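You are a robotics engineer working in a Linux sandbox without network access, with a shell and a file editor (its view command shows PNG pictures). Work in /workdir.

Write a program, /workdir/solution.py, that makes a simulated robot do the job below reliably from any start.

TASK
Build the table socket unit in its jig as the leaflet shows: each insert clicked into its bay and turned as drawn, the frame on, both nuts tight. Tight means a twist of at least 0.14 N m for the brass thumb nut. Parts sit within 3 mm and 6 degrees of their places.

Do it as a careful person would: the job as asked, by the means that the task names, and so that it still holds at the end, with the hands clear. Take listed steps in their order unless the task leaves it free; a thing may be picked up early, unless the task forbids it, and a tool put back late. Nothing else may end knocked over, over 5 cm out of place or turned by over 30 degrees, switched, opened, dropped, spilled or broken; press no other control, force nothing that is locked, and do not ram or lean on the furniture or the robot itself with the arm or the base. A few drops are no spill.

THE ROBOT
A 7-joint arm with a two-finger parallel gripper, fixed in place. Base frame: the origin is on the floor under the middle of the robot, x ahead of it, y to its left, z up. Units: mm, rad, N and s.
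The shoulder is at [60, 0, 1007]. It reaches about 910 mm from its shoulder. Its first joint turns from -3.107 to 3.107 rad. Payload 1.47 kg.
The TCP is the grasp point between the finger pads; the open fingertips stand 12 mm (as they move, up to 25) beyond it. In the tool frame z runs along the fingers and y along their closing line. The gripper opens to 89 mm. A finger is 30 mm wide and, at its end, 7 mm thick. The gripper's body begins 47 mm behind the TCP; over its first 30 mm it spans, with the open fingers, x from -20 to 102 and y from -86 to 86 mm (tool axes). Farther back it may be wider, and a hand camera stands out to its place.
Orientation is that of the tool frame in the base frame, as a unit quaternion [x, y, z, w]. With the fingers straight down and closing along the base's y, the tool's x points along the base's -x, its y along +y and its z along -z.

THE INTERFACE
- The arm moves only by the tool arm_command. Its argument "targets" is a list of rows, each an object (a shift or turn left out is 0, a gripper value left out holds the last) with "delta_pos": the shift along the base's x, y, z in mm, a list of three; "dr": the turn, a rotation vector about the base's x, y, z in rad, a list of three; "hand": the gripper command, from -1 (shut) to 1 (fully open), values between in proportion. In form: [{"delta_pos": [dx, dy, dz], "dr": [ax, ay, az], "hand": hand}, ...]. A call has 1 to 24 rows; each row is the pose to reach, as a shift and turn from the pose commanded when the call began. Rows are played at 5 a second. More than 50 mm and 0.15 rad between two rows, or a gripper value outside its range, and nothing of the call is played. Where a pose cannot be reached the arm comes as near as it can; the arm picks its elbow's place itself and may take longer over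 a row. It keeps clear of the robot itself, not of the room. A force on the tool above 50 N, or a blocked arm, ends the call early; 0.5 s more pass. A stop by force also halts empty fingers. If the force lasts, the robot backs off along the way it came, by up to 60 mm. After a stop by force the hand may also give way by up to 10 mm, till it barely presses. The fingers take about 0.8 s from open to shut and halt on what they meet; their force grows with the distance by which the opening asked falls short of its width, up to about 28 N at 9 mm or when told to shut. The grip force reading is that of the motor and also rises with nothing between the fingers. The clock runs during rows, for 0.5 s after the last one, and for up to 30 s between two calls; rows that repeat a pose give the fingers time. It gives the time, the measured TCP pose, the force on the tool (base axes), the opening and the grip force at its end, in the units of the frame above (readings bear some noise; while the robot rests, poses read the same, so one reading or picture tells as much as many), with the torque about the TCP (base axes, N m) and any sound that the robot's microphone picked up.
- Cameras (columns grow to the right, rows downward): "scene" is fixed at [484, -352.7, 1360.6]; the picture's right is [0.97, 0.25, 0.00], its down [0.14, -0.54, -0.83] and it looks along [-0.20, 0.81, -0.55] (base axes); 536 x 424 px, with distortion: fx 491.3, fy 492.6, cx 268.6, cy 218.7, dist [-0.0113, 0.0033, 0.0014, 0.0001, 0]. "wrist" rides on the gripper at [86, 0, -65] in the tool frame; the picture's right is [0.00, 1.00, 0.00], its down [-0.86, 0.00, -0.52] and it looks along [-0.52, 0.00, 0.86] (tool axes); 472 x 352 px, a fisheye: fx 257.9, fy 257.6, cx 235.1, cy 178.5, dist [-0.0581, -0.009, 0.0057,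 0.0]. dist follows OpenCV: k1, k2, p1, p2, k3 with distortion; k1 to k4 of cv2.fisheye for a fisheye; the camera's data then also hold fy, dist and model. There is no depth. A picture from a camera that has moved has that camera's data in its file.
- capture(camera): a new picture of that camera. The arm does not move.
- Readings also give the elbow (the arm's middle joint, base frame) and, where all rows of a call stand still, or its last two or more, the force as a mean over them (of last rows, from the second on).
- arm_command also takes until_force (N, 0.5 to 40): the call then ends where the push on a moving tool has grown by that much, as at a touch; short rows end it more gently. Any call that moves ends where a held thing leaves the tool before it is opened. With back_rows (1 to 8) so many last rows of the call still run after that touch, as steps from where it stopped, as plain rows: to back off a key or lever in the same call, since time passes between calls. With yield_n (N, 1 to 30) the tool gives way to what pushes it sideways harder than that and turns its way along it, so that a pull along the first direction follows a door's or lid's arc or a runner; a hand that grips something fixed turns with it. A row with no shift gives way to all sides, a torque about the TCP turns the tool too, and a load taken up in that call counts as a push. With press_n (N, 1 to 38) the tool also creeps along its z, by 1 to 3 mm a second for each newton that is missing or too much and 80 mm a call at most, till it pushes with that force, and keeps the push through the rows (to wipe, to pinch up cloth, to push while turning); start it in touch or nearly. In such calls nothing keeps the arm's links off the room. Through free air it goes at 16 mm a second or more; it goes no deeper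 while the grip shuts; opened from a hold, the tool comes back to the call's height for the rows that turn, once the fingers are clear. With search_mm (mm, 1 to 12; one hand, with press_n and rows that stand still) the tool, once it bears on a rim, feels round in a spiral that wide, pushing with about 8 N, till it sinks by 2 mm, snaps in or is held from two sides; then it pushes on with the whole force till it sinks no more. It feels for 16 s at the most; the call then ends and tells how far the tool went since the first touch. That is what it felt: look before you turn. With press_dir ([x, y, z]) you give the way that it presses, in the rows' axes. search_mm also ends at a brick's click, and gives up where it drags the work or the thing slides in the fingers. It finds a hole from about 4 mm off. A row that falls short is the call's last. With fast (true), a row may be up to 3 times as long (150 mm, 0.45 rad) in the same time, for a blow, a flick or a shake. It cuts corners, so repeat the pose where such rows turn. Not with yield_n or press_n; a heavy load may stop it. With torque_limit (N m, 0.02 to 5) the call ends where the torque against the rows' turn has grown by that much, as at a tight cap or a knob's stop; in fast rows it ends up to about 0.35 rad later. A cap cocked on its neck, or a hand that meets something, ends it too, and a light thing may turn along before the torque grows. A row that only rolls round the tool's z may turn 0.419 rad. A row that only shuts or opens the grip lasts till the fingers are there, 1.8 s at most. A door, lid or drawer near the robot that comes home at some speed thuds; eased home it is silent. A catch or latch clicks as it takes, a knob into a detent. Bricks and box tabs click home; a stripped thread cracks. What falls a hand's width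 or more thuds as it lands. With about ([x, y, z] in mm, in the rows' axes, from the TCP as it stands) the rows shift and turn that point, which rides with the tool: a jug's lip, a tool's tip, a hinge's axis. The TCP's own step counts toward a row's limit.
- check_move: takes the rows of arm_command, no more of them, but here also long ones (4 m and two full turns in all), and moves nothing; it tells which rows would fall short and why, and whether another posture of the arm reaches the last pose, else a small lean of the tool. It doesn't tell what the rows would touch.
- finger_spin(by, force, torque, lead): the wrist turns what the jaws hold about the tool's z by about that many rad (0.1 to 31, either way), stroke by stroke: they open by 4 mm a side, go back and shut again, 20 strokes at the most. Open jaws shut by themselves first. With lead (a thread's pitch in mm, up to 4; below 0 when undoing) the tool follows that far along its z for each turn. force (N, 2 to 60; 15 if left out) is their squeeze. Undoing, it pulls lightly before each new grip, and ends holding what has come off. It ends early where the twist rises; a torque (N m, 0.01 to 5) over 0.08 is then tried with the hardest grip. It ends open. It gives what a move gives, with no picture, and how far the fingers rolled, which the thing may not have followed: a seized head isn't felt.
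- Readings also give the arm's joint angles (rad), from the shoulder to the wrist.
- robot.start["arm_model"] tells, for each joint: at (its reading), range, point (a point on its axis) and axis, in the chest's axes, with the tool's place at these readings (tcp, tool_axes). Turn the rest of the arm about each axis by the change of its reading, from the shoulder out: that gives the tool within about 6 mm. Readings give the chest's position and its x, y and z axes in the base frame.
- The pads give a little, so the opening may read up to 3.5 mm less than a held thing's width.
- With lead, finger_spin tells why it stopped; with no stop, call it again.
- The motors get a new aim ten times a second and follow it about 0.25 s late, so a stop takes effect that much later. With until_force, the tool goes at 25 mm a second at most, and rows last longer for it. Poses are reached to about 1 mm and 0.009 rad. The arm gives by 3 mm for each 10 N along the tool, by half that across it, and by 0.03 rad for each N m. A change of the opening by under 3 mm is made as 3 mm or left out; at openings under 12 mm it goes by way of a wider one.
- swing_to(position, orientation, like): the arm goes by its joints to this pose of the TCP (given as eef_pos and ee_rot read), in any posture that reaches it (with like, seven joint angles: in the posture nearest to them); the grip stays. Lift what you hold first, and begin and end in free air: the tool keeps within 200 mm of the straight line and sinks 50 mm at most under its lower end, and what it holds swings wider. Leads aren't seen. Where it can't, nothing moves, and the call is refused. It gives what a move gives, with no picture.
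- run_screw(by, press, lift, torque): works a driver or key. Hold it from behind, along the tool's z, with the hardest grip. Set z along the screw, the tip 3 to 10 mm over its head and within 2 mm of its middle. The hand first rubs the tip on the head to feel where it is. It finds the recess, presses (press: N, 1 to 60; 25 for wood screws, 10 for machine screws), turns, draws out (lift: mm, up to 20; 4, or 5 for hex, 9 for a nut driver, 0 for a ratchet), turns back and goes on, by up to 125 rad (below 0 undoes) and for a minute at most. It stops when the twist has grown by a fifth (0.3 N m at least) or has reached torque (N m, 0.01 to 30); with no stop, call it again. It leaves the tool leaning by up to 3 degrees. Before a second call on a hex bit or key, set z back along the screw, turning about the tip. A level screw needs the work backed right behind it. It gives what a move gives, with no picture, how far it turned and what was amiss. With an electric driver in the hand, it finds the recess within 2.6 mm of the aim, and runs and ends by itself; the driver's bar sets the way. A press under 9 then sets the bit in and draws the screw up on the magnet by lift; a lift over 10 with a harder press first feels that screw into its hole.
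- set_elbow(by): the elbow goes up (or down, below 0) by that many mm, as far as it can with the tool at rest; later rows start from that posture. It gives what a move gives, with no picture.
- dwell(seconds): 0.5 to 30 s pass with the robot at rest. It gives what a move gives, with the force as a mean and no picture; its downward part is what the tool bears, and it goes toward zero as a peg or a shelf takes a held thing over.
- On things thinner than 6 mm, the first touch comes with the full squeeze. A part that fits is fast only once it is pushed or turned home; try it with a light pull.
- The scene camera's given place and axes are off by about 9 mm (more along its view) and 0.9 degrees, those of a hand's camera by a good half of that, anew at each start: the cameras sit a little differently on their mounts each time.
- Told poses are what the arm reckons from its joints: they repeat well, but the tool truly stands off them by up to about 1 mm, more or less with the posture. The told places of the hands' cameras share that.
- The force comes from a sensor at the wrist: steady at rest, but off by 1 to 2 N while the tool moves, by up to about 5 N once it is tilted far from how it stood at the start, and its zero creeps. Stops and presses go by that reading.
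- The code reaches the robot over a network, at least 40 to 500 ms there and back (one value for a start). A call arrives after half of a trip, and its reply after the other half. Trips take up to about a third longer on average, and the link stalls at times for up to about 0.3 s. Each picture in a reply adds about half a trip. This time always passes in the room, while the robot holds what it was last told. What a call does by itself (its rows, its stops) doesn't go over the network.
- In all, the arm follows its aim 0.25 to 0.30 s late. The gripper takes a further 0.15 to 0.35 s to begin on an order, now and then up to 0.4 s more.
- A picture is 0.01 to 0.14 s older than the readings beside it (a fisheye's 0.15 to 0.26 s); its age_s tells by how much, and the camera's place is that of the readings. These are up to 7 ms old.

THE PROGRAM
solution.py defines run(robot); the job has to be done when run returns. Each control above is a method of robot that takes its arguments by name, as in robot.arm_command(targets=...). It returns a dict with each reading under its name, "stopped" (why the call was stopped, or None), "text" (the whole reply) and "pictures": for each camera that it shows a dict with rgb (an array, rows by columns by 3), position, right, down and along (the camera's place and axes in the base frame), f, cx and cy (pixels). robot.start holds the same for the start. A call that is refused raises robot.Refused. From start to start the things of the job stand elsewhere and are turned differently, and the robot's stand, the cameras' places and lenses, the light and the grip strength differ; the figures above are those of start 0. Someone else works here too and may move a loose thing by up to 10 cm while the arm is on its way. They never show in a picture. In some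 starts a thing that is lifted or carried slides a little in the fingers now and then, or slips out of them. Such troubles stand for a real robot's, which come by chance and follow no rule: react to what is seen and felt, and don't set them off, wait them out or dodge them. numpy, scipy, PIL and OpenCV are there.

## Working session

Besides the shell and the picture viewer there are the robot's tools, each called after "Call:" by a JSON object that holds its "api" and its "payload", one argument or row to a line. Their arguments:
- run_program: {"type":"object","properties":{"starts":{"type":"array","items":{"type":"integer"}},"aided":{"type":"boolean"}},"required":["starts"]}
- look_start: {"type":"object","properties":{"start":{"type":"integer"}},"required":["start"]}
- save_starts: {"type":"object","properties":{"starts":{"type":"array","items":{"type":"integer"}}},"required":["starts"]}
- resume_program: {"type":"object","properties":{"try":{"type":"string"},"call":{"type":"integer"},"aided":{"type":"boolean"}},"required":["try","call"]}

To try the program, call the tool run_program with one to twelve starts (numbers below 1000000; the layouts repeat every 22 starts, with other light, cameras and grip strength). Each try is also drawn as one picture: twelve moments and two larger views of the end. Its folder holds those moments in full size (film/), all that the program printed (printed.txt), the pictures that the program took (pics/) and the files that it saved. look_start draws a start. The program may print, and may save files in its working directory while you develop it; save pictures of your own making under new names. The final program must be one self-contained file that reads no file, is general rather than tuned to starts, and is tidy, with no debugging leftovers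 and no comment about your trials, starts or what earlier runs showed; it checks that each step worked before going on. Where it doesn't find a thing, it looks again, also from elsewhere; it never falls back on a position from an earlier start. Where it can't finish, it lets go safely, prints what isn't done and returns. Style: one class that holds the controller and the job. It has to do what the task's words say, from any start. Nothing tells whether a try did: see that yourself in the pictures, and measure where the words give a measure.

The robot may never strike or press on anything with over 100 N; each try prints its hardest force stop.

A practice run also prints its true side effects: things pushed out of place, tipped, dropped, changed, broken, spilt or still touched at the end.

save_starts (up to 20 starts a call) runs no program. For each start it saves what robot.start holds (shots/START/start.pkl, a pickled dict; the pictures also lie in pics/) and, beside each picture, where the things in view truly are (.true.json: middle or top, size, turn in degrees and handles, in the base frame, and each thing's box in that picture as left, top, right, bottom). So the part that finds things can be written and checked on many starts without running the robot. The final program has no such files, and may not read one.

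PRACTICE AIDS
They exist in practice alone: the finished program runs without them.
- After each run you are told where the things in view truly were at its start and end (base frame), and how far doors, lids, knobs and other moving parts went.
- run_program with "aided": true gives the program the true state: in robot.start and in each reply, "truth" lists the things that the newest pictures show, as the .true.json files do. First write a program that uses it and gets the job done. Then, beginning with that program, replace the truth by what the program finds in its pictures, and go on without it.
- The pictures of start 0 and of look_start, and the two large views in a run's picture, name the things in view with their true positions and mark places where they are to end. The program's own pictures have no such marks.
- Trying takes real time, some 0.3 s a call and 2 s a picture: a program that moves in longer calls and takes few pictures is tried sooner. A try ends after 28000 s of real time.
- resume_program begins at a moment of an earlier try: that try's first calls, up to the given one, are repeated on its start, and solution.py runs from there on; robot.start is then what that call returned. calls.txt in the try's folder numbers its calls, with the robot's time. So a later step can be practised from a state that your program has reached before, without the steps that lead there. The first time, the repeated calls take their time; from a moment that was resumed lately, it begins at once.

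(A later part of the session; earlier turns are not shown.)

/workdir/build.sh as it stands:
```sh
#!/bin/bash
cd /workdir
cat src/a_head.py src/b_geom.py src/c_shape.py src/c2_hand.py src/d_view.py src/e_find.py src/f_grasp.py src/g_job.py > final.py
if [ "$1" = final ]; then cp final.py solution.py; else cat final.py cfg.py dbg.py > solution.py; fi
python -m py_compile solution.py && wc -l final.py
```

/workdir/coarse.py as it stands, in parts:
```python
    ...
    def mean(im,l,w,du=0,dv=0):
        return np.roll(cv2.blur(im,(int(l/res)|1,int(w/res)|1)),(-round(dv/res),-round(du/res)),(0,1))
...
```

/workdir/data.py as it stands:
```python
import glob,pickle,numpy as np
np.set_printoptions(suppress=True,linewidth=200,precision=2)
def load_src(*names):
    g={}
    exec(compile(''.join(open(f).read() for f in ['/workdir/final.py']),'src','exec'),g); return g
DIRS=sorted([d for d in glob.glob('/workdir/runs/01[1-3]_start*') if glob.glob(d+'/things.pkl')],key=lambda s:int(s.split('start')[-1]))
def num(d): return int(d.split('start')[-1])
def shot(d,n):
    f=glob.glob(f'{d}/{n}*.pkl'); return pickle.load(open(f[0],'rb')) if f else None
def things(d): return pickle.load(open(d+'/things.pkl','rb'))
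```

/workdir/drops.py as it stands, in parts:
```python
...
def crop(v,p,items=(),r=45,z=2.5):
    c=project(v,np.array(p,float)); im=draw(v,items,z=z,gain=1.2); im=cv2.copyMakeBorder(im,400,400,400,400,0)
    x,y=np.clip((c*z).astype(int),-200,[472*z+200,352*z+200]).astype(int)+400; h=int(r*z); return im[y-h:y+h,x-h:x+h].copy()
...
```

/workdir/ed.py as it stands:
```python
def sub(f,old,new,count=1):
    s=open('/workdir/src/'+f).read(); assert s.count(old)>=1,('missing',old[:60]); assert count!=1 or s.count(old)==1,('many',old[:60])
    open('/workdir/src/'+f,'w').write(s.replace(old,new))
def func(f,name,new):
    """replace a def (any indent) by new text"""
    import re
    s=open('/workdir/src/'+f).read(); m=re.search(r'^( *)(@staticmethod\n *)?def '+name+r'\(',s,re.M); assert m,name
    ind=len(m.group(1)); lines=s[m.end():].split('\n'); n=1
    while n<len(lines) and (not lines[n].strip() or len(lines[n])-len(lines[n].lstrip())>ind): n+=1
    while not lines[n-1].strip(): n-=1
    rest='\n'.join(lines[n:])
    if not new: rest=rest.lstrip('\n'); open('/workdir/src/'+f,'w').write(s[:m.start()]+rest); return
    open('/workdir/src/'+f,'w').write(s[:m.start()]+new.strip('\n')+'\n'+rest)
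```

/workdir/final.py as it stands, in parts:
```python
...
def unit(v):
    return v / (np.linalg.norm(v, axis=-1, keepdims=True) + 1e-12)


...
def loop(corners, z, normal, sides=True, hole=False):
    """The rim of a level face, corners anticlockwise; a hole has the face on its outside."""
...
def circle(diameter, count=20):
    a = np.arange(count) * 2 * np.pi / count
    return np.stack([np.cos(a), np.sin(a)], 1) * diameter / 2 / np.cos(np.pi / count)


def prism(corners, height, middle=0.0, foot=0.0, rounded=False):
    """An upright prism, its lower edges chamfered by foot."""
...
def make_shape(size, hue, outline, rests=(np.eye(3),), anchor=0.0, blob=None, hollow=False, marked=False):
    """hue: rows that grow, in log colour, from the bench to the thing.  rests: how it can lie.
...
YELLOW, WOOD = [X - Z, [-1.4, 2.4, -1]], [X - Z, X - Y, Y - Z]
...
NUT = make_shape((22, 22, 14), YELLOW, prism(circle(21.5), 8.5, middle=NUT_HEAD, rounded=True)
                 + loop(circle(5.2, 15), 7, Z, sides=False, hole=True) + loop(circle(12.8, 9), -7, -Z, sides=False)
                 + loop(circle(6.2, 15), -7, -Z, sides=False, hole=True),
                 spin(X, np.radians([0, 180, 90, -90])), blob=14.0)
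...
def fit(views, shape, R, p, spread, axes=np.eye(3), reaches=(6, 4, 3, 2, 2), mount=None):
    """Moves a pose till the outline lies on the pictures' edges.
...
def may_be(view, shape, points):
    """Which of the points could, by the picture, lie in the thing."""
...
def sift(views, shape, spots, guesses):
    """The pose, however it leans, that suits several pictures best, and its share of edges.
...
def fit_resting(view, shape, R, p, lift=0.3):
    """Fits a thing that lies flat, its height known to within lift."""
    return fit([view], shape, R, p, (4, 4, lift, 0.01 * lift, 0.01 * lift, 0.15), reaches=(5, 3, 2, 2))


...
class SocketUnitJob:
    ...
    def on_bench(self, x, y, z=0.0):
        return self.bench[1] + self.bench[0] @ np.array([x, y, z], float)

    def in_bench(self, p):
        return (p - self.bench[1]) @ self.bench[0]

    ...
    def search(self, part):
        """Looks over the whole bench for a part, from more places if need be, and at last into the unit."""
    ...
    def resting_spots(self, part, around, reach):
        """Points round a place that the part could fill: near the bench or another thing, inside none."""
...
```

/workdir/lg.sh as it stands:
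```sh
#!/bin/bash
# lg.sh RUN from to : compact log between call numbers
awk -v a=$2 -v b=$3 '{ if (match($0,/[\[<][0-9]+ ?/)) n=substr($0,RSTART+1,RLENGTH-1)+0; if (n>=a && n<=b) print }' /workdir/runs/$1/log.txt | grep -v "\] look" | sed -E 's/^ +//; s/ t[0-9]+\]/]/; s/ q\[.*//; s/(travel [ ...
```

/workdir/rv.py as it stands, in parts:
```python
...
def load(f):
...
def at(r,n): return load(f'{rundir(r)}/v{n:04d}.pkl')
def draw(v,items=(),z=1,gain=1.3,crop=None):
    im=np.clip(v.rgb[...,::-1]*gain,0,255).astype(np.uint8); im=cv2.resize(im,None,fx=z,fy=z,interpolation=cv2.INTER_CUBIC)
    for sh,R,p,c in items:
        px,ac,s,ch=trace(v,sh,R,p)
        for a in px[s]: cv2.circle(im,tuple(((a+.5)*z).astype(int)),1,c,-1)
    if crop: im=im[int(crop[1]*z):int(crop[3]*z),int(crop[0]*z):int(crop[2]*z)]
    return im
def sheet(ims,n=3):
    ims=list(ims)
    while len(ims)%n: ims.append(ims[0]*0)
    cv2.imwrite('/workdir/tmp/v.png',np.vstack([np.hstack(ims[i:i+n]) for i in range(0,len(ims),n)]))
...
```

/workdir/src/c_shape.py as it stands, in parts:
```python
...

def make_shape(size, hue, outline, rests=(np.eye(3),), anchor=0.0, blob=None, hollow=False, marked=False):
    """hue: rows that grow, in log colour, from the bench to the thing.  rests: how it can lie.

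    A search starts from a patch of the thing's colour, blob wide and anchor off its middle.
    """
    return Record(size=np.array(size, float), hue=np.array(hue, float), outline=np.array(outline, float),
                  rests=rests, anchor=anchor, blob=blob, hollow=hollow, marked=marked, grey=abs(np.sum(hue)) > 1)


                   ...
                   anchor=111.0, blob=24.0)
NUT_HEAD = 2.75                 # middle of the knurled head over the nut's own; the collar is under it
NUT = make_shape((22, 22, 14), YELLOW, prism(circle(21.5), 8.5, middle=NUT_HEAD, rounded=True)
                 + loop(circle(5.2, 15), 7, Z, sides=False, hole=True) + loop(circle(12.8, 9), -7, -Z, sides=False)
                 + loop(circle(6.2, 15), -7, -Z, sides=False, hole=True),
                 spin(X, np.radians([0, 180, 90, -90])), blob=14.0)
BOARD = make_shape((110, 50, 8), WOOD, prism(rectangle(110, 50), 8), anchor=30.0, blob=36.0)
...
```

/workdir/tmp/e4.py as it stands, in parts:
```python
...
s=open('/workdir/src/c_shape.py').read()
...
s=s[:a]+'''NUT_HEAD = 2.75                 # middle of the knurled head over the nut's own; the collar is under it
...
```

```bash
cd /workdir; W=150 ./lg.sh 021_start35 197 213;  W=150 ./lg.sh 021_start35 503 513; W=150 ./lg.sh 021_start35 608 800 | grep -E "locate|pick|set_down|TEST|search|check_hold|screw" | cut -c1-150; python - <<'E'
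from rv import *
ims=[]
for n in (262,282,301,302,303,497,498,499):
    try: job,v,tr=at('021_start35',n)
    except: continue
    p=job.nuts[0]; R,pp,sh=fit_resting(v,NUT,p.R,p.p); print(n,sh,pp-p.p)
    ims.append(draw(v,[(NUT,R,pp,(255,0,255))],z=1.5))
sheet(ims[:2],2)
E
```

```text
[197] study left . -> True left [141.6 -96.1 7. ] z[-0. 0. -1.] y[0.23 0.97 0. ] s0.84 T[142. -95.8 7.2]t180
[197] locate left -> None left [141.6 -96.1 7. ] z[-0. 0. -1.] y[0.23 0.97 0. ] s0.84 T[142. -95.8 7.2]t180
[198] travel (131.0 -97.0 72.0|4.8 55.0) -> True w88.8
[202] feel_down (131.2 -96.6 35.9|4.8 55.0) -> True at(131.2 -96.5 35.7|4.7 55.0) F[1.3, -1.6, -0.8] w37.2
[203] feel_down (131.2 -96.6 29.9|4.8 55.0) -> True at(131.6 -97.3 29.7|4.7 54.9) F[1.4, -1.3, -0.8] w37.2
[204] pick left tip(131.0 -97.0 29.8|4.8 55.0)o38 -> True at(131.5 -97.0 29.8|4.7 54.9) F[1.6, -1.3, -0.9] w22.0
[204] free_stance -0.61 . -> (162.7 -98.1 32.2|4.7 -35.0) 
[205] travel (162.7 -98.1 84.0|4.7 -35.0) -> True w22.0
[208] feel_down (162.7 -98.1 37.2|4.7 -35.0) 3.00 -> True at(162.4 -98.6 37.1|4.5 -35.0) F[-0.1, -0.1, 0.8] w22.0
[209] feel_down (162.7 -98.1 29.7|4.7 -35.0) 2.50 1.50 -> True at(163.1 -97.9 29.3|4.4 -35.1) F[0.1, 0.3, 0.4] w22.0
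[210] let_go 38.00 -> None 
[212] set_down -0.61 -> None at(163.0 -97.7 69.2|4.8 -35.2) F[0.1, 0.2, 0.7] w88.4
[213] travel (150.2 -99.6 104.4|-0.2 0.0) -> True w88.4
[503] pick left tip(7.8 -99.9 29.8|24.8 55.0)o38 -> True at(7.9 -99.6 29.8|25.1 54.9) F[0.7, -1.2, -0.2] w22.0
[503] free_stance -0.61 . -> (2.7 -101.9 32.2|-4.9 -35.0) 
[505] travel (2.7 -101.9 84.0|-4.9 -35.0) -> True w22.0
[508] feel_down (2.7 -101.9 37.2|-4.9 -35.0) 3.00 -> True at(2.6 -101.7 37.3|-4.9 -35.0) F[-0.5, 0.5, 0.8] w22.0
[509] feel_down (2.7 -101.9 29.7|-4.9 -35.0) 2.50 1.50 -> True at(3.0 -101.9 30.0|-4.4 -35.0) F[-0.3, 0.2, 0.7] w22.0
[510] let_go 38.00 -> None 
[512] set_down -0.61 -> None at(2.8 -102.5 69.4|-4.5 -35.0) F[-0.4, 0.3, 0.8] w88.8
[513] travel (-9.9 -100.1 104.3|-0.2 0.0) -> True w88.8
[608] screw_nut right -> False at(29.8 74.6 170.0|165.8 0.2) F[-0.3, -0.1, -0.2] w88.4
[622] locate right -> None right [21.1 74.7 7. ] z[0. 0. 1.] y[ 0.97 -0.23 0. ] s0.86 T[20.4 75.1 7.2]t0
[630] pick right fit(21.1 74.7 29.2|-105.2 0.0)o38 -> True at(21.1 73.4 29.1|-105.3 -0.0) F[-0.3, -0.3, 0.2] w22.0
<632 TESTDROP> right thumb nut [63. 74. 92.] 0.0
[634] screw_nut right -> False at(63.4 73.9 169.7|179.2 0.1) F[-0.4, -0.2, 0.2] w88.4
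[650] locate right -> None right [ 39.2 102.3 7. ] z[ 0. 0. -1.] y[ 1. -0.02 0. ] s0.84 T[ 38.9 101.9 7.2]t180
[657] pick right shift(38.3 92.3 27.9|-95.2 0.0)o38 -> True at(38.2 92.0 27.4|-95.5 0.1) F[-0.5, -0.3, 0.1] w21.6
[665] set_down None -> None at(-41.5 -109.1 71.6|-95.5 0.0) F[-0.4, -0.1, -0.3] w88.8
[683] locate right -> None right [-40.4 -98.8 7. ] z[ 0. 0. -1.] y[ 0.63 -0.78 0. ] s0.77 T[-41.1 -98.6 7.2]t180
[687] pick right tip(-50.1 -103.3 29.8|24.8 55.0)o38 -> False at(-50.5 -103.2 72.0|24.7 55.2) F[0.4, -0.7, -0.5] w88.8
[704] locate right -> None right [-40.5 -98.9 7. ] z[ 0. 0. -1.] y[ 0.74 -0.68 -0. ] s0.81 T[-41.1 -98.6 7.2]t180
[707] pick right tip(-50.1 -103.4 29.8|24.8 55.0)o38 -> False at(-50.3 -103.0 72.1|24.8 55.1) F[0.3, -0.6, -0.3] w88.8
[723] locate right -> None right [-40.6 -98.8 7. ] z[-0. 0. -1.] y[0.68 0.73 0. ] s0.79 T[-41.1 -98.6 7.2]t180
[727] pick right tip(-50.3 -103.3 29.8|24.8 55.0)o38 -> False at(-50.4 -103.1 72.6|25.0 55.1) F[0.5, -0.6, -0.2] w88.8
[743] locate right -> None right [-40.6 -98.8 7. ] z[-0. 0. -1.] y[0.74 0.67 0. ] s0.83 T[-41.1 -98.6 7.2]t180
[746] pick right tip(-50.2 -103.2 29.8|24.8 55.0)o38 -> False at(-50.0 -103.8 71.9|24.8 54.9) F[0.8, -0.8, -0.3] w88.8
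[763] locate right -> None right [-40.6 -98.8 7. ] z[ 0. 0. -1.] y[ 0.86 -0.51 0. ] s0.79 T[-41.1 -98.6 7.2]t180
[766] pick right tip(-50.2 -103.2 29.8|24.8 55.0)o38 -> False at(-50.6 -103.6 71.5|25.0 55.0) F[0.4, -0.9, -0.2] w88.8
[782] locate right -> None right [-40.5 -98.9 7. ] z[-0. 0. -1.] y[ 0.95 0.31 -0. ] s0.82 T[-41.1 -98.6 7.2]t180
[785] pick right tip(-50.1 -103.4 29.8|24.8 55.0)o38 -> False at(-50.4 -103.5 72.2|24.7 55.1) F[0.7, -0.7, -0.4] w88.8
262 0.3648442754869409 [0.26 0.39 0.02]
282 0.35740788041879096 [0.3  0.09 0.02]
302 0.3762152894298081 [-0.01  0.11  0.03]
499 0.440165586523962 [0.43 0.22 0.03]
```

View /workdir/tmp/v.png

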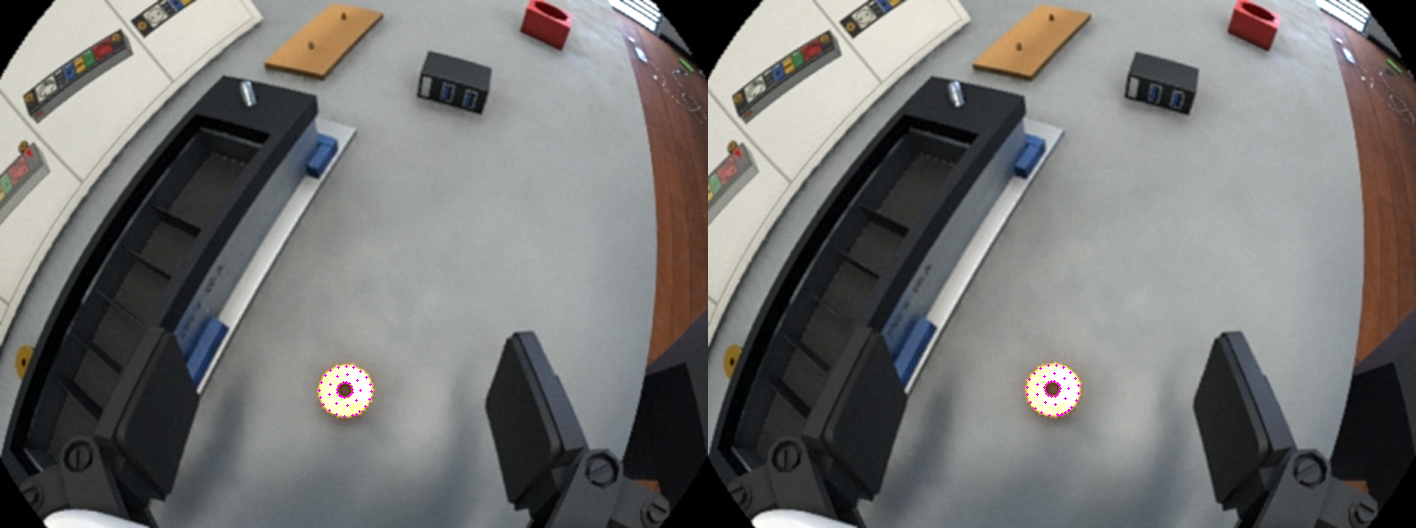

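```bash
cd /workdir; W=150 ./lg.sh 021_start37 295 460 | grep -E "locate|study|pick|set_down|TEST|search|check_hold|screw|find_near" | cut -c1-150; ls runs/021_start37/v03[4-9]* runs/021_start37/v04* | tr '\n' ' ' | sed 's/runs.021_start37.//g'; for s in 36 38; do W=150 ./lg.sh 021_start$s 50 500 | grep -E "locate|pick|TEST|search" | cut -c1-120 | sed 's/at(.*//; s/-> None//; s/ y\[[^]]*\]//'; done
```

```text
[295] pick right shift(199.8 144.2 30.5|84.7 12.0)o38 -> True at(199.5 144.7 30.8|84.9 11.7) F[0.4, 0.3, 0.7] w21.1
<297 TESTDROP> right thumb nut [220. 117. 83.] 0.0
[299] set_down None -> None at(220.0 116.4 170.6|84.9 12.2) F[0.5, 0.3, 0.6] w88.9
[314] study right . -> True right [219.2 124. 7. ] z[-0. 0. 1.] y[ 0.88 0.47 -0. ] s0.90 T[220. 123.7 6.8]t0
[314] locate right -> None right [219.2 124. 7. ] z[-0. 0. 1.] y[ 0.88 0.47 -0. ] s0.90 T[220. 123.7 6.8]t0
[318] pick right fit(219.2 124.0 29.2|-120.3 0.0)o38 -> False at(219.8 123.7 72.2|-120.3 -0.2) F[0.4, 0.3, 0.4] w88.9
[332] study right . -> True right [142.3 126.6 7. ] z[-0. -0. 1.] y[-1. 0.03 -0. ] s0.93 T[143.6 126.9 6.8]t0
[332] locate right -> None right [142.3 126.6 7. ] z[-0. -0. 1.] y[-1. 0.03 -0. ] s0.93 T[143.6 126.9 6.8]t0
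[340] pick right fit(142.3 126.6 29.2|-120.3 0.0)o38 -> True at(142.6 126.3 28.9|-120.3 0.2) F[0.3, 0.4, 0.4] w21.6
<342 TESTDROP> right thumb nut [128. 101. 92.] 0.0
[344] screw_nut right -> False at(127.6 100.5 170.0|164.8 0.1) F[0.2, 0.3, 0.4] w88.9
[360] study right . -> True right [109. 129.2 7. ] z[ 0. 0. -1.] y[ 0.99 -0.16 -0. ] s0.81 T[110.4 129.2 6.8]t180
[360] locate right -> None right [109. 129.2 7. ] z[ 0. 0. -1.] y[ 0.99 -0.16 -0. ] s0.81 T[110.4 129.2 6.8]t180
[369] pick right tip(117.7 123.1 29.8|144.7 55.0)o38 -> True at(118.6 123.0 29.4|144.9 55.4) F[0.7, 0.0, 0.8] w21.6
[378] set_down -0.61 -> None at(142.0 97.9 69.3|-4.7 -34.8) F[0.4, 0.0, 0.5] w88.9
[396] study right . -> False right [120.1 99.9 11. ] z[-1. 0.09 -0. ] y[-0. -0. 1.] s0.81 T[121.6 107.9 10.8]t90
[438] study right . -> False right [-80. 0. 39.] z[0. 0. 1.] y[-0.7 0.71 0. ] s0.81 T[-110.9 0.1 57.8]t0
[452] study right . -> False right [80. 0. 39.] z[0. 0. 1.] y[-0.7 0.71 0. ] s0.81 T[121.6 107.9 10.8]t90
v0347.pkl v0351.pkl v0355.pkl v0360.pkl v0365.pkl v0373.pkl v0383.pkl v0387.pkl v0391.pkl v0396.pkl v0400.pkl v0403.pkl v0407.pkl v0410.pkl v0413.pkl v0416.pkl v0419.pkl v0422.pkl v0425.pkl v0428.pkl v0431.pkl v0435.pkl v0438.pkl v0441.pkl v0444.pkl v0447.pkl v0452.pkl [53] pick face fit(-47.9 -85.6 24.0|-2.7 0.0)o68 -> True 
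<55 TESTDROP> face frame [-46. -86. 76.] 0.0
[72] locate face  face [-64.6 -85.1 6. ] z[ 0. -0. 1.] s0.88 T[-63.8 -85.2 5.9]t0
[77] pick face fit(-47.6 -85.9 24.1|-2.6 0.0)o68 -> False 
[90] locate face  face [ -9.7 -110.8 6. ] z[0. 0. 1.] s0.91 T[ -9.4 -111.5 5.9]t0
[97] pick face fit(7.2 -112.4 24.1|-5.4 0.0)o74 -> True 
<100 TESTDROP> face frame [-13. -85. 97.] 0.0
[114] locate face  face [ 2.9 -100.2 29.1] z[ 0.01 -0.22 0.98] s0.83 T[ 4. -100.9 28.9]t13
[121] pick face shift(1.2 -98.9 45.5|-38.4 3.8)o75 -> True 
[132] locate face  face [ -0.7 -99.7 6.2] z[0. 0. 1.] s0.83 T[ -0.9 -100.2 5.9]t0
[139] pick face fit(16.1 -97.7 24.0|7.0 0.0)o74 -> True 
[172] locate left  left [352.4 -46. 7. ] z[0. 0. 1.] s0.90 T[352.7 -47.2 6.9]t0
[180] pick left fit(352.4 -46.0 29.2|-150.1 0.0)o38 -> True 
<182 TESTDROP> left thumb nut [114. -64. 93.] 0.0
[201] locate left  left [168.6 -60.1 7. ] z[ 0. -0. 1.] s0.93 T[168.9 -61. 6.9]t0
[209] pick left fit(168.6 -60.1 29.2|89.9 0.0)o38 -> True 
<211 TESTDROP> left thumb nut [-106. -40. 107.] 0.0
[228] locate left  left [-216.7 -51.4 7. ] z[-0. 0. -1.] s0.75 T[-215.8 -51.6 6.9]t180
[236] pick left tip(-214.7 -52.9 32.2|-35.1 -35.0)o38 -> True 
[261] locate left  left [ -78.6 -112.5 11. ] z[ 0.98 0.21 -0. ] s0.64 T[ -77.3 -112.8 10.9]t9
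[268] pick left tip(-69.6 -110.5 32.2|12.2 -35.0)o38 -> True 
[292] locate left  left [ -59.4 -100.1 7. ] z[-0. -0. 1.] s0.93 T[ -58.9 -100.1 6.9]t0
[300] pick left fit(-59.4 -100.1 29.2|44.9 0.0)o38 -> True 
[324] locate right  right [143.3 96.9 7. ] z[-0. -0. 1.] s0.83 T[143.8 96.1 6.9]t0
[331] pick right shift(141.9 94.0 30.5|64.9 12.0)o38 -> True 
<333 TESTDROP> right thumb nut [ 79. -104. 128.] 0.0
[350] locate right  right [ 92.9 -60.9 7. ] z[ 0. -0. 1.] s0.92 T[ 93.2 -61.5 6.9]t0
[357] pick right fit(92.9 -60.9 29.2|89.9 0.0)o38 -> True 
<359 TESTDROP> right thumb nut [113. 0. 105.] 0.0
[385] search right  right [ 103.6 -135.5 7. ] z[0. 0. 1.] s0.98 T[ 104.4 -135.1 6.9]t180
[402] locate right  right [ 104.1 -135. 7. ] z[-0. -0. -1.] s0.86 T[ 104.4 -135.1 6.9]t180
[409] pick right tip(93.5 -135.9 29.8|4.9 55.0)o38 -> True 
[433] locate right  right [ 73.5 -149.2 7. ] z[ 0. -0. 1.] s0.93 T[ 73.9 -149.9 6.9]t0
[441] pick right fit(73.5 -149.2 29.2|134.9 0.0)o38 -> True 
[50] locate face  face [ 37.2 -111.6 6.1] z[-0. 0. 1.] s0.89 T[ 38. -111.6 5.3]t0
[57] pick face fit(20.2 -111.3 24.1|179.0 0.0)o74 -> True 
<59 TESTDROP> face frame [ 21. -111. 74.] 0.0
[74] locate face  face [ 38.1 -112.1 6. ] z[-0. -0. 1.] s0.94 T[ 38. -111.6 5.3]t0
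[82] pick face fit(21.1 -111.9 24.1|179.4 0.0)o74 -> True 
[115] locate left  left [67.9 77.3 7. ] z[-0. 0. 1.] s0.93 T[68.7 77.8 6.3]t0
[122] pick left fit(67.9 77.3 29.2|104.7 0.0)o38 -> True 
<124 TESTDROP> left thumb nut [23. 76. 87.] 0.0
[141] locate left  left [103.7 95.7 7. ] z[ 0. 0. -1.] s0.89 T[104.2 96. 6.3]t180
[150] pick left tip(114.3 96.6 29.8|-175.3 55.0)o38 -> True 
<152 TESTDROP> left thumb nut [117. 99. 81.] 0.0
[179] search left  left [184.5 26.7 13.9] z[ 0.35 -0.06 -0.93] s0.69 T[185.8 26.2 8.3]t16
[194] locate left  left [184.8 27.2 14. ] z[ 0.15 -0.22 -0.96] s0.57 T[185.8 26.2 8.3]t16
[201] pick left shift(185.2 26.6 36.2|-55.3 0.0)o38 -> True 
[213] locate left  left [ 160.6 -100.5 7. ] z[0. 0. 1.] s0.91 T[ 160.3 -100.2 6.3]t0
[221] pick left fit(160.6 -100.5 29.2|-165.3 0.0)o38 -> True 
[261] locate right  right [126.6 91.7 11. ] z[ 0.7 -0.72 -0. ] s0.63 T[127.5 90.9 10.3]t90
[268] pick right shift(128.5 89.7 31.6|44.2 0.0)o30 -> True 
<270 TESTDROP> right thumb nut [ 20. -101. 128.] 0.0
[287] locate right  right [-71. -93.5 7. ] z[-0. -0. 1.] s0.93 T[-70.8 -92.6 6.3]t0
[295] pick right fit(-71.0 -93.5 29.2|-105.3 0.0)o38 -> True 
<297 TESTDROP> right thumb nut [ 14. -87. 92.] 0.0
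[315] locate right  right [-20.2 -56.3 7. ] z[-0. 0. -1.] s0.83 T[-19.7 -56.1 6.3]t180
[323] pick right shift(-20.7 -62.2 27.9|84.7 0.0)o38 -> True 
[350] locate right  right [-40.2 -99.3 7. ] z[-0. 0. -1.] s0.83 T?
[359] pick right tip(-49.8 -103.7 29.8|24.7 55.0)o38 -> True 
[383] locate right  right [ -99.3 -100.9 7. ] z[-0. -0. -1.] s0.85 T[ -99.2 -100.9 6.3]t180
[390] pick right tip(-106.8 -108.3 29.8|44.7 55.0)o38 -> True 
[414] locate right  right [-120.5 -112.1 11. ] z[-0.96 -0.26 -0. ] s0.62 T[-121.2 -112.8 10.3]t
[422] pick right tip(-135.4 -116.2 29.8|15.3 55.0)o38 -> True 
[447] locate right  right [-139.6 -119.6 7. ] z[-0. -0. 1.] s0.91 T[-139.6 -119.8 6.3]t0
[454] pick right fit(-139.6 -119.6 29.2|59.7 0.0)o38 -> True 
```

```bash
cd /workdir; cat > t_nut4.py <<'E'
from drops import *
import re,sys
def studies(pat,word='thumb'):
    """(job, part, views, truth) for every four-look study in the runs"""
    for d in sorted(glob.glob('/workdir/runs/'+pat)):
        looks=[]
        for l in open(d+'/log.txt'):
            m=re.search(r'\[(\d+)\] look',l)
            if m: looks.append(int(m.group(1)))
            m=re.search(r'\[(\d+) t\d+\] study (\w+) \. -> (\w+) .* T\[([^\]]*)\]t(\w+)',l)
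            if m: yield d,looks[-4:],m.group(2),m.group(3),np.array(m.group(4).split(),float),m.group(5),l
if __name__=='__main__':
    ims=[]
    for d,ns,name,ok,T,tilt,l in studies('021*'):
        if name in('left','right') and tilt=='90' and len(ims)<24:
            L=[load(f'{d}/v{n:04d}.pkl') for n in ns]; job=L[0][0]; V=[x[1] for x in L]; part=job.by[name]; c=job.on_bench(*T)
            if np.linalg.norm(part.p[:2]-c[:2])>60: continue
            R,p,sh=sift(V,NUT,job.resting_spots(part,c,[20,20]),[]); print(d[-7:],ns,sh,p-c)
            ims+=[crop(v,c,r=24,z=4) for v in V]+[crop(v,c,[(NUT,R,p,(255,0,255))],r=24,z=4) for v in V]
    sheet(ims,8)
E
python t_nut4.py
```

```text
start35 [515, 521, 527, 530] 0.6348128884436027 [ 0.44 -0.9  -0.81]
start36 [248, 252, 256, 261] 0.6430196737366041 [-0.56  1.21 -0.52]
start37 [152, 156, 161, 164] 0.5886706029539558 [ 0.01  1.53 -0.5 ]
```

View /workdir/tmp/v.png

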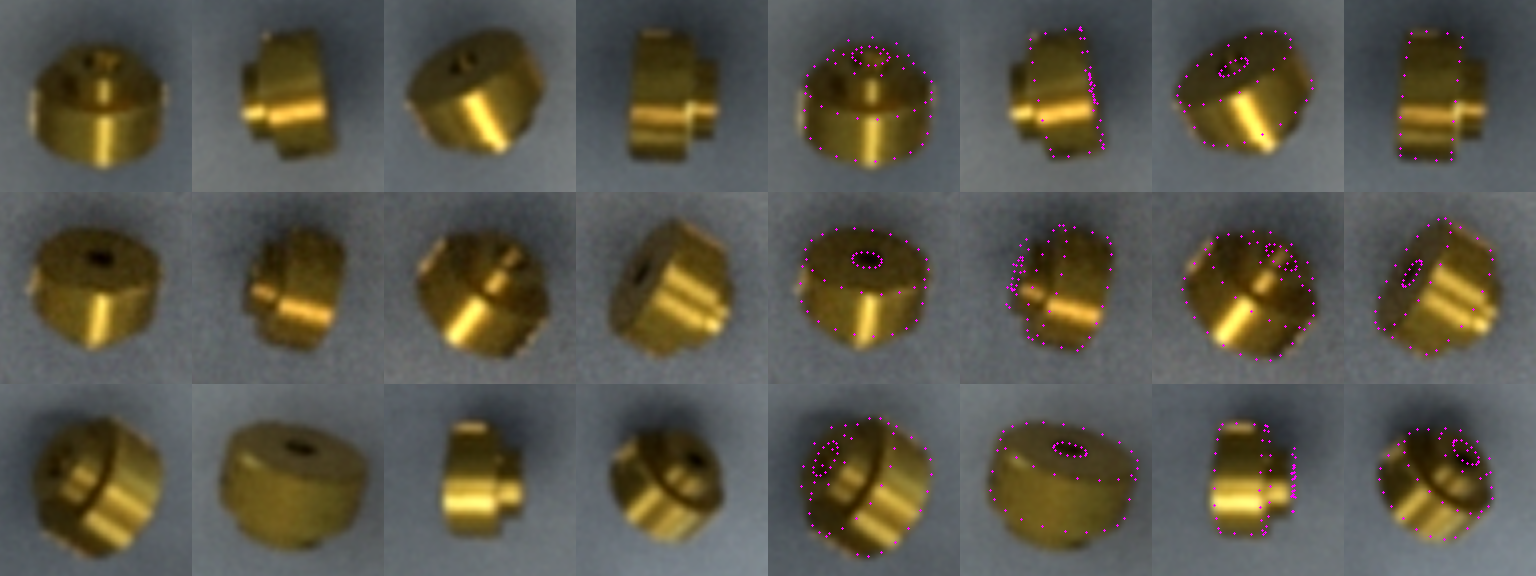

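```bash
cd /workdir; cat > t_nut5.py <<'E'
from t_nut4 import *
S=[]
for d,ns,name,ok,T,tilt,l in studies('021*'):
    if name in('left','right') and tilt in ('90','0','180') and sum(s[0]==tilt and s[1]==d for s in S)<3:
        L=[load(f'{d}/v{n:04d}.pkl') for n in ns]; job=L[0][0]; V=[x[1] for x in L]; part=job.by[name]; c=job.on_bench(*T)
        if np.linalg.norm(part.p[:2]-c[:2])>100: continue
        R,p,sh=sift(V,NUT,job.resting_spots(part,c,[12,12]),[])
        S.append((tilt,d,V,R,p,c)); print(tilt,d[-7:],round(sh,2),(p-c).round(1),R[2,2].round(2),flush=True)
pickle.dump([(t,d,[vars(v) for v in V],R,p,c) for t,d,V,R,p,c in S],open('tmp/nuts.pkl','wb'))
E
python t_nut5.py | tr '\n' ';'; cat > t_nut6.py <<'E'
from t_nut4 import *
S=[(t,d,[Record(**v) for v in V],R,p,c) for t,d,V,R,p,c in pickle.load(open('tmp/nuts.pkl','rb'))]
def mk(D,H,C,h1=5.2,h2=6.2,side=0):
    col=np.array(loop(circle(C,9),-7,-Z,sides=False))
    if side: col[:,3]=unit(-col[:,4]-side*Z)
    return make_shape((22,22,14),YELLOW,prism(circle(D),H,middle=7-H/2,rounded=True)+loop(circle(h1,15),7,Z,sides=False,hole=True)+list(col)+loop(circle(h2,15),-7,-Z,sides=False,hole=True))
def ev(*a,**k):
    sh=mk(*a,**k); out={}
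    for t,d,V,R,p,c in S: out.setdefault(t,[]).append(fit(V,sh,R,p,(3,3,3,.2,.2,.2),R,(3,2,2))[2])
    print(a,k,{t:(round(np.mean(x),2),round(min(x),2)) for t,x in sorted(out.items())},flush=True)
if __name__=='__main__':
    ev(21.5,8.5,12.8); ev(21.5,9.5,12.8); ev(21.5,10,12.8); ev(22,10,12); ev(22,9,12); ev(21.5,10,12,side=1.5); ev(21.5,10,11,side=1.5); ev(21.5,10,12,side=2.5);  ev(21.5,10,12,5,5,side=1.5)
E
python t_nut6.py
```

```text
180 start35 0.85 [ 0.1 -0.4  0.4] -1.0;180 start35 0.83 [-0.5  0.   0.1] -1.0;180 start35 0.82 [-0.3 -0.4  0. ] -1.0;90 start35 0.64 [ 0.4 -0.7 -0.3] -0.06;0 start35 0.88 [ 0.1 -0.5 -0.8] 1.0;0 start35 0.86 [ 0.2 -0.8 -0.6] 1.0;0 start36 0.93 [ 0.4  0.8 -0.6] 1.0;90 start36 0.64 [-0.6  1.3 -0.5] -0.02;0 start36 0.92 [-0.3  0.3 -0.5] 1.0;0 start36 0.91 [ 0.2  0.7 -0.2] 1.0;180 start36 0.84 [-0.1  0.2  0.5] -1.0;90 start37 0.59 [ 0.   1.6 -0.4] -0.01;180 start37 0.84 [-0.8  1.5  0.5] -1.0;90 start37 0.59 [-0.9  0.9 -0.1] 0.0;0 start37 0.88 [-0.6  1.2 -0.4] 1.0;0 start37 0.9 [-0.3  0.8 -0.3] 1.0;0 start37 0.92 [-1.1  0.7 -0. ] 1.0;180 start37 0.81 [-1.   1.   0.6] -1.0;90 start37 0.57 [ 0.5  0.3 -1.2] 0.03;180 start38 0.88 [-0.6  0.1  2. ] -1.0;90 start38 0.67 [-0.4  1.   0.7] -0.01;90 start38 0.65 [-0.1  1.2  0.5] -0.06;0 start38 0.93 [-0.7 -0.5  0.2] 1.0;180 start38 0.83 [-0.4  0.2  1.3] -1.0;180 start38 0.86 [0.  0.1 1.5] -1.0;90 start38 0.64 [ 1.  -0.1  0.7] -0.06;0 start38 0.9 [0.1 0.1 0.6] 1.0;(21.5, 8.5, 12.8) {} {'0': (np.float64(0.9), 0.85), '180': (np.float64(0.83), 0.8), '90': (np.float64(0.61), 0.58)}
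(21.5, 9.5, 12.8) {} {'0': (np.float64(0.89), 0.83), '180': (np.float64(0.83), 0.81), '90': (np.float64(0.61), 0.53)}
(21.5, 10, 12.8) {} {'0': (np.float64(0.89), 0.84), '180': (np.float64(0.82), 0.8), '90': (np.float64(0.6), 0.51)}
(22, 10, 12) {} {'0': (np.float64(0.84), 0.76), '180': (np.float64(0.76), 0.72), '90': (np.float64(0.57), 0.46)}
(22, 9, 12) {} {'0': (np.float64(0.87), 0.83), '180': (np.float64(0.78), 0.75), '90': (np.float64(0.61), 0.54)}
(21.5, 10, 12) {'side': 1.5} {'0': (np.float64(0.89), 0.84), '180': (np.float64(0.85), 0.8), '90': (np.float64(0.65), 0.58)}
(21.5, 10, 11) {'side': 1.5} {'0': (np.float64(0.89), 0.84), '180': (np.float64(0.83), 0.78), '90': (np.float64(0.65), 0.56)}
(21.5, 10, 12) {'side': 2.5} {'0': (np.float64(0.89), 0.84), '180': (np.float64(0.85), 0.8), '90': (np.float64(0.64), 0.56)}
(21.5, 10, 12, 5, 5) {'side': 1.5} {'0': (np.float64(0.89), 0.84), '180': (np.float64(0.79), 0.75), '90': (np.float64(0.63), 0.55)}
```

```bash
cd /workdir; cat > tmp/e7.py <<'E'
import sys; sys.path.insert(0,'/workdir')
from ed import *
sub('c_shape.py','''def make_shape(''','''def collar(diameter, z):
    """The lower rim of a narrow foot, which shows only from low down."""
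    return [[point, along, down, unit(1.5 * down - inward), inward]
            for point, along, down, _, inward in loop(circle(diameter, 9), z, -Z)]


def make_shape(''')
sub('c_shape.py','NUT_HEAD = 2.75 ','NUT_HEAD = 2.5  ')
sub('c_shape.py','prism(circle(21.5), 8.5, middle','prism(circle(21.5), 9, middle')
sub('c_shape.py','''
                 + loop(circle(5.2, 15), 7, Z, sides=False, hole=True) + loop(circle(12.8, 9), -7, -Z, sides=False)
''',''' + collar(12, -7)
                 + loop(circle(5.2, 15), 7, Z, sides=False, hole=True)
''')
E
python tmp/e7.py; ./build.sh; cat > t_abs.py <<'E'
from t_nut4 import *
def cov(V,sh,R,p):
    skin=sh.outline[:,0]+3*sh.outline[:,4]
    return np.mean([may_be(v,sh,skin@R.T+p).mean() for v in V])
S=[(t,d,[Record(**v) for v in V],R,p,c) for t,d,V,R,p,c in pickle.load(open('tmp/nuts.pkl','rb'))]
print([(t,round(fit(V,NUT,R,p,(3,3,3,.2,.2,.2),R,(3,2,2))[2],2),round(float(cov(V,NUT,R,p)),2)) for t,d,V,R,p,c in S])
seen=set()
for d,ns,name,ok,T,tilt,l in studies('021*'):
    L=[load(f'{d}/v{n:04d}.pkl') for n in ns]; job=L[0][0]; V=[x[1] for x in L]; part=job.by[name]; c=job.on_bench(*T)
    k=(d,tuple((T[:2]/60).round()))
    if k in seen or name=='face': continue
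    seen.add(k)
    sp=job.resting_spots(part,part.p,[125,125]); sp=sp[np.linalg.norm(sp-c,axis=1)>35]
    R,p,sh=sift(V,NUT,sp,[]); print(d[-7:],ns[0],job.in_bench(p).round(),'e%.0f'%np.linalg.norm(p-c),round(sh,2),round(cov(V,NUT,R,p),2),end=' ; ',flush=True)
E
python t_abs.py
```

```text
1602 final.py
[('180', 0.86, 0.96), ('180', 0.84, 0.96), ('180', 0.84, 0.95), ('90', 0.66, 0.83), ('0', 0.87, 0.97), ('0', 0.85, 0.97), ('0', 0.92, 0.95), ('90', 0.71, 0.87), ('0', 0.92, 0.97), ('0', 0.92, 0.96), ('180', 0.87, 0.96), ('90', 0.65, 0.87), ('180', 0.85, 0.95), ('90', 0.62, 0.84), ('0', 0.89, 0.96), ('0', 0.89, 0.96), ('0', 0.91, 0.96), ('180', 0.84, 0.95), ('90', 0.59, 0.85), ('180', 0.9, 0.96), ('90', 0.74, 0.86), ('90', 0.67, 0.85), ('0', 0.93, 0.95), ('180', 0.87, 0.94), ('180', 0.85, 0.94), ('90', 0.67, 0.83), ('0', 0.89, 0.97)]
start35 158 [192.  11.  12.] e102 0.26 0.0 ; start35 184 [200.   6.  11.] e117 0.3 0.0 ; start35 247 [102. -32.  12.] e105 0.17 0.0 ; start35 611 [105. 140.  69.] e124 0.29 0.18 ; start35 637 [ -1. 141.  61.] e77 0.26 0.1 ; start35 671 [-114.    9.   56.] e139 0.25 0.41 ; start36 188 [194.  14.   8.] e80 0.29 0.0 ; start36 216 [ -59. -162.   25.] e193 0.3 0.54 ; start36 248 [ -58. -166.   27.] e59 0.28 0.88 ; start36 338 [ -41. -170.   12.] e172 0.27 0.73 ; start36 364 [23. 12. 49.] e174 0.3 0.0 ; start36 420 [ -45. -166.   10.] e120 0.33 0.87 ; start37 152 [  7. 191.  71.] e147 0.25 0.18 ; start37 178 [200. 148.   7.] e101 0.93 0.95 ; start37 212 [223.   6.  10.] e135 0.26 0.0 ; start37 302 [107. 188.  64.] e142 0.3 0.2 ; start37 428 [-205.   31.   10.] e110 0.31 0.76 ; start38 129 [ 68. 189.  62.] e115 0.32 0.21 ; start38 182 [127.  91.  12.] e88 0.8 0.87 ; start38 275 [-105.  -10.   64.] e106 0.21 0.21 ; start38 302 [-106.   -3.   61.] e115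 0.36 0.53 ; start38 370 [-111.    0.   68.] e119 0.31 0.6 ; 
```

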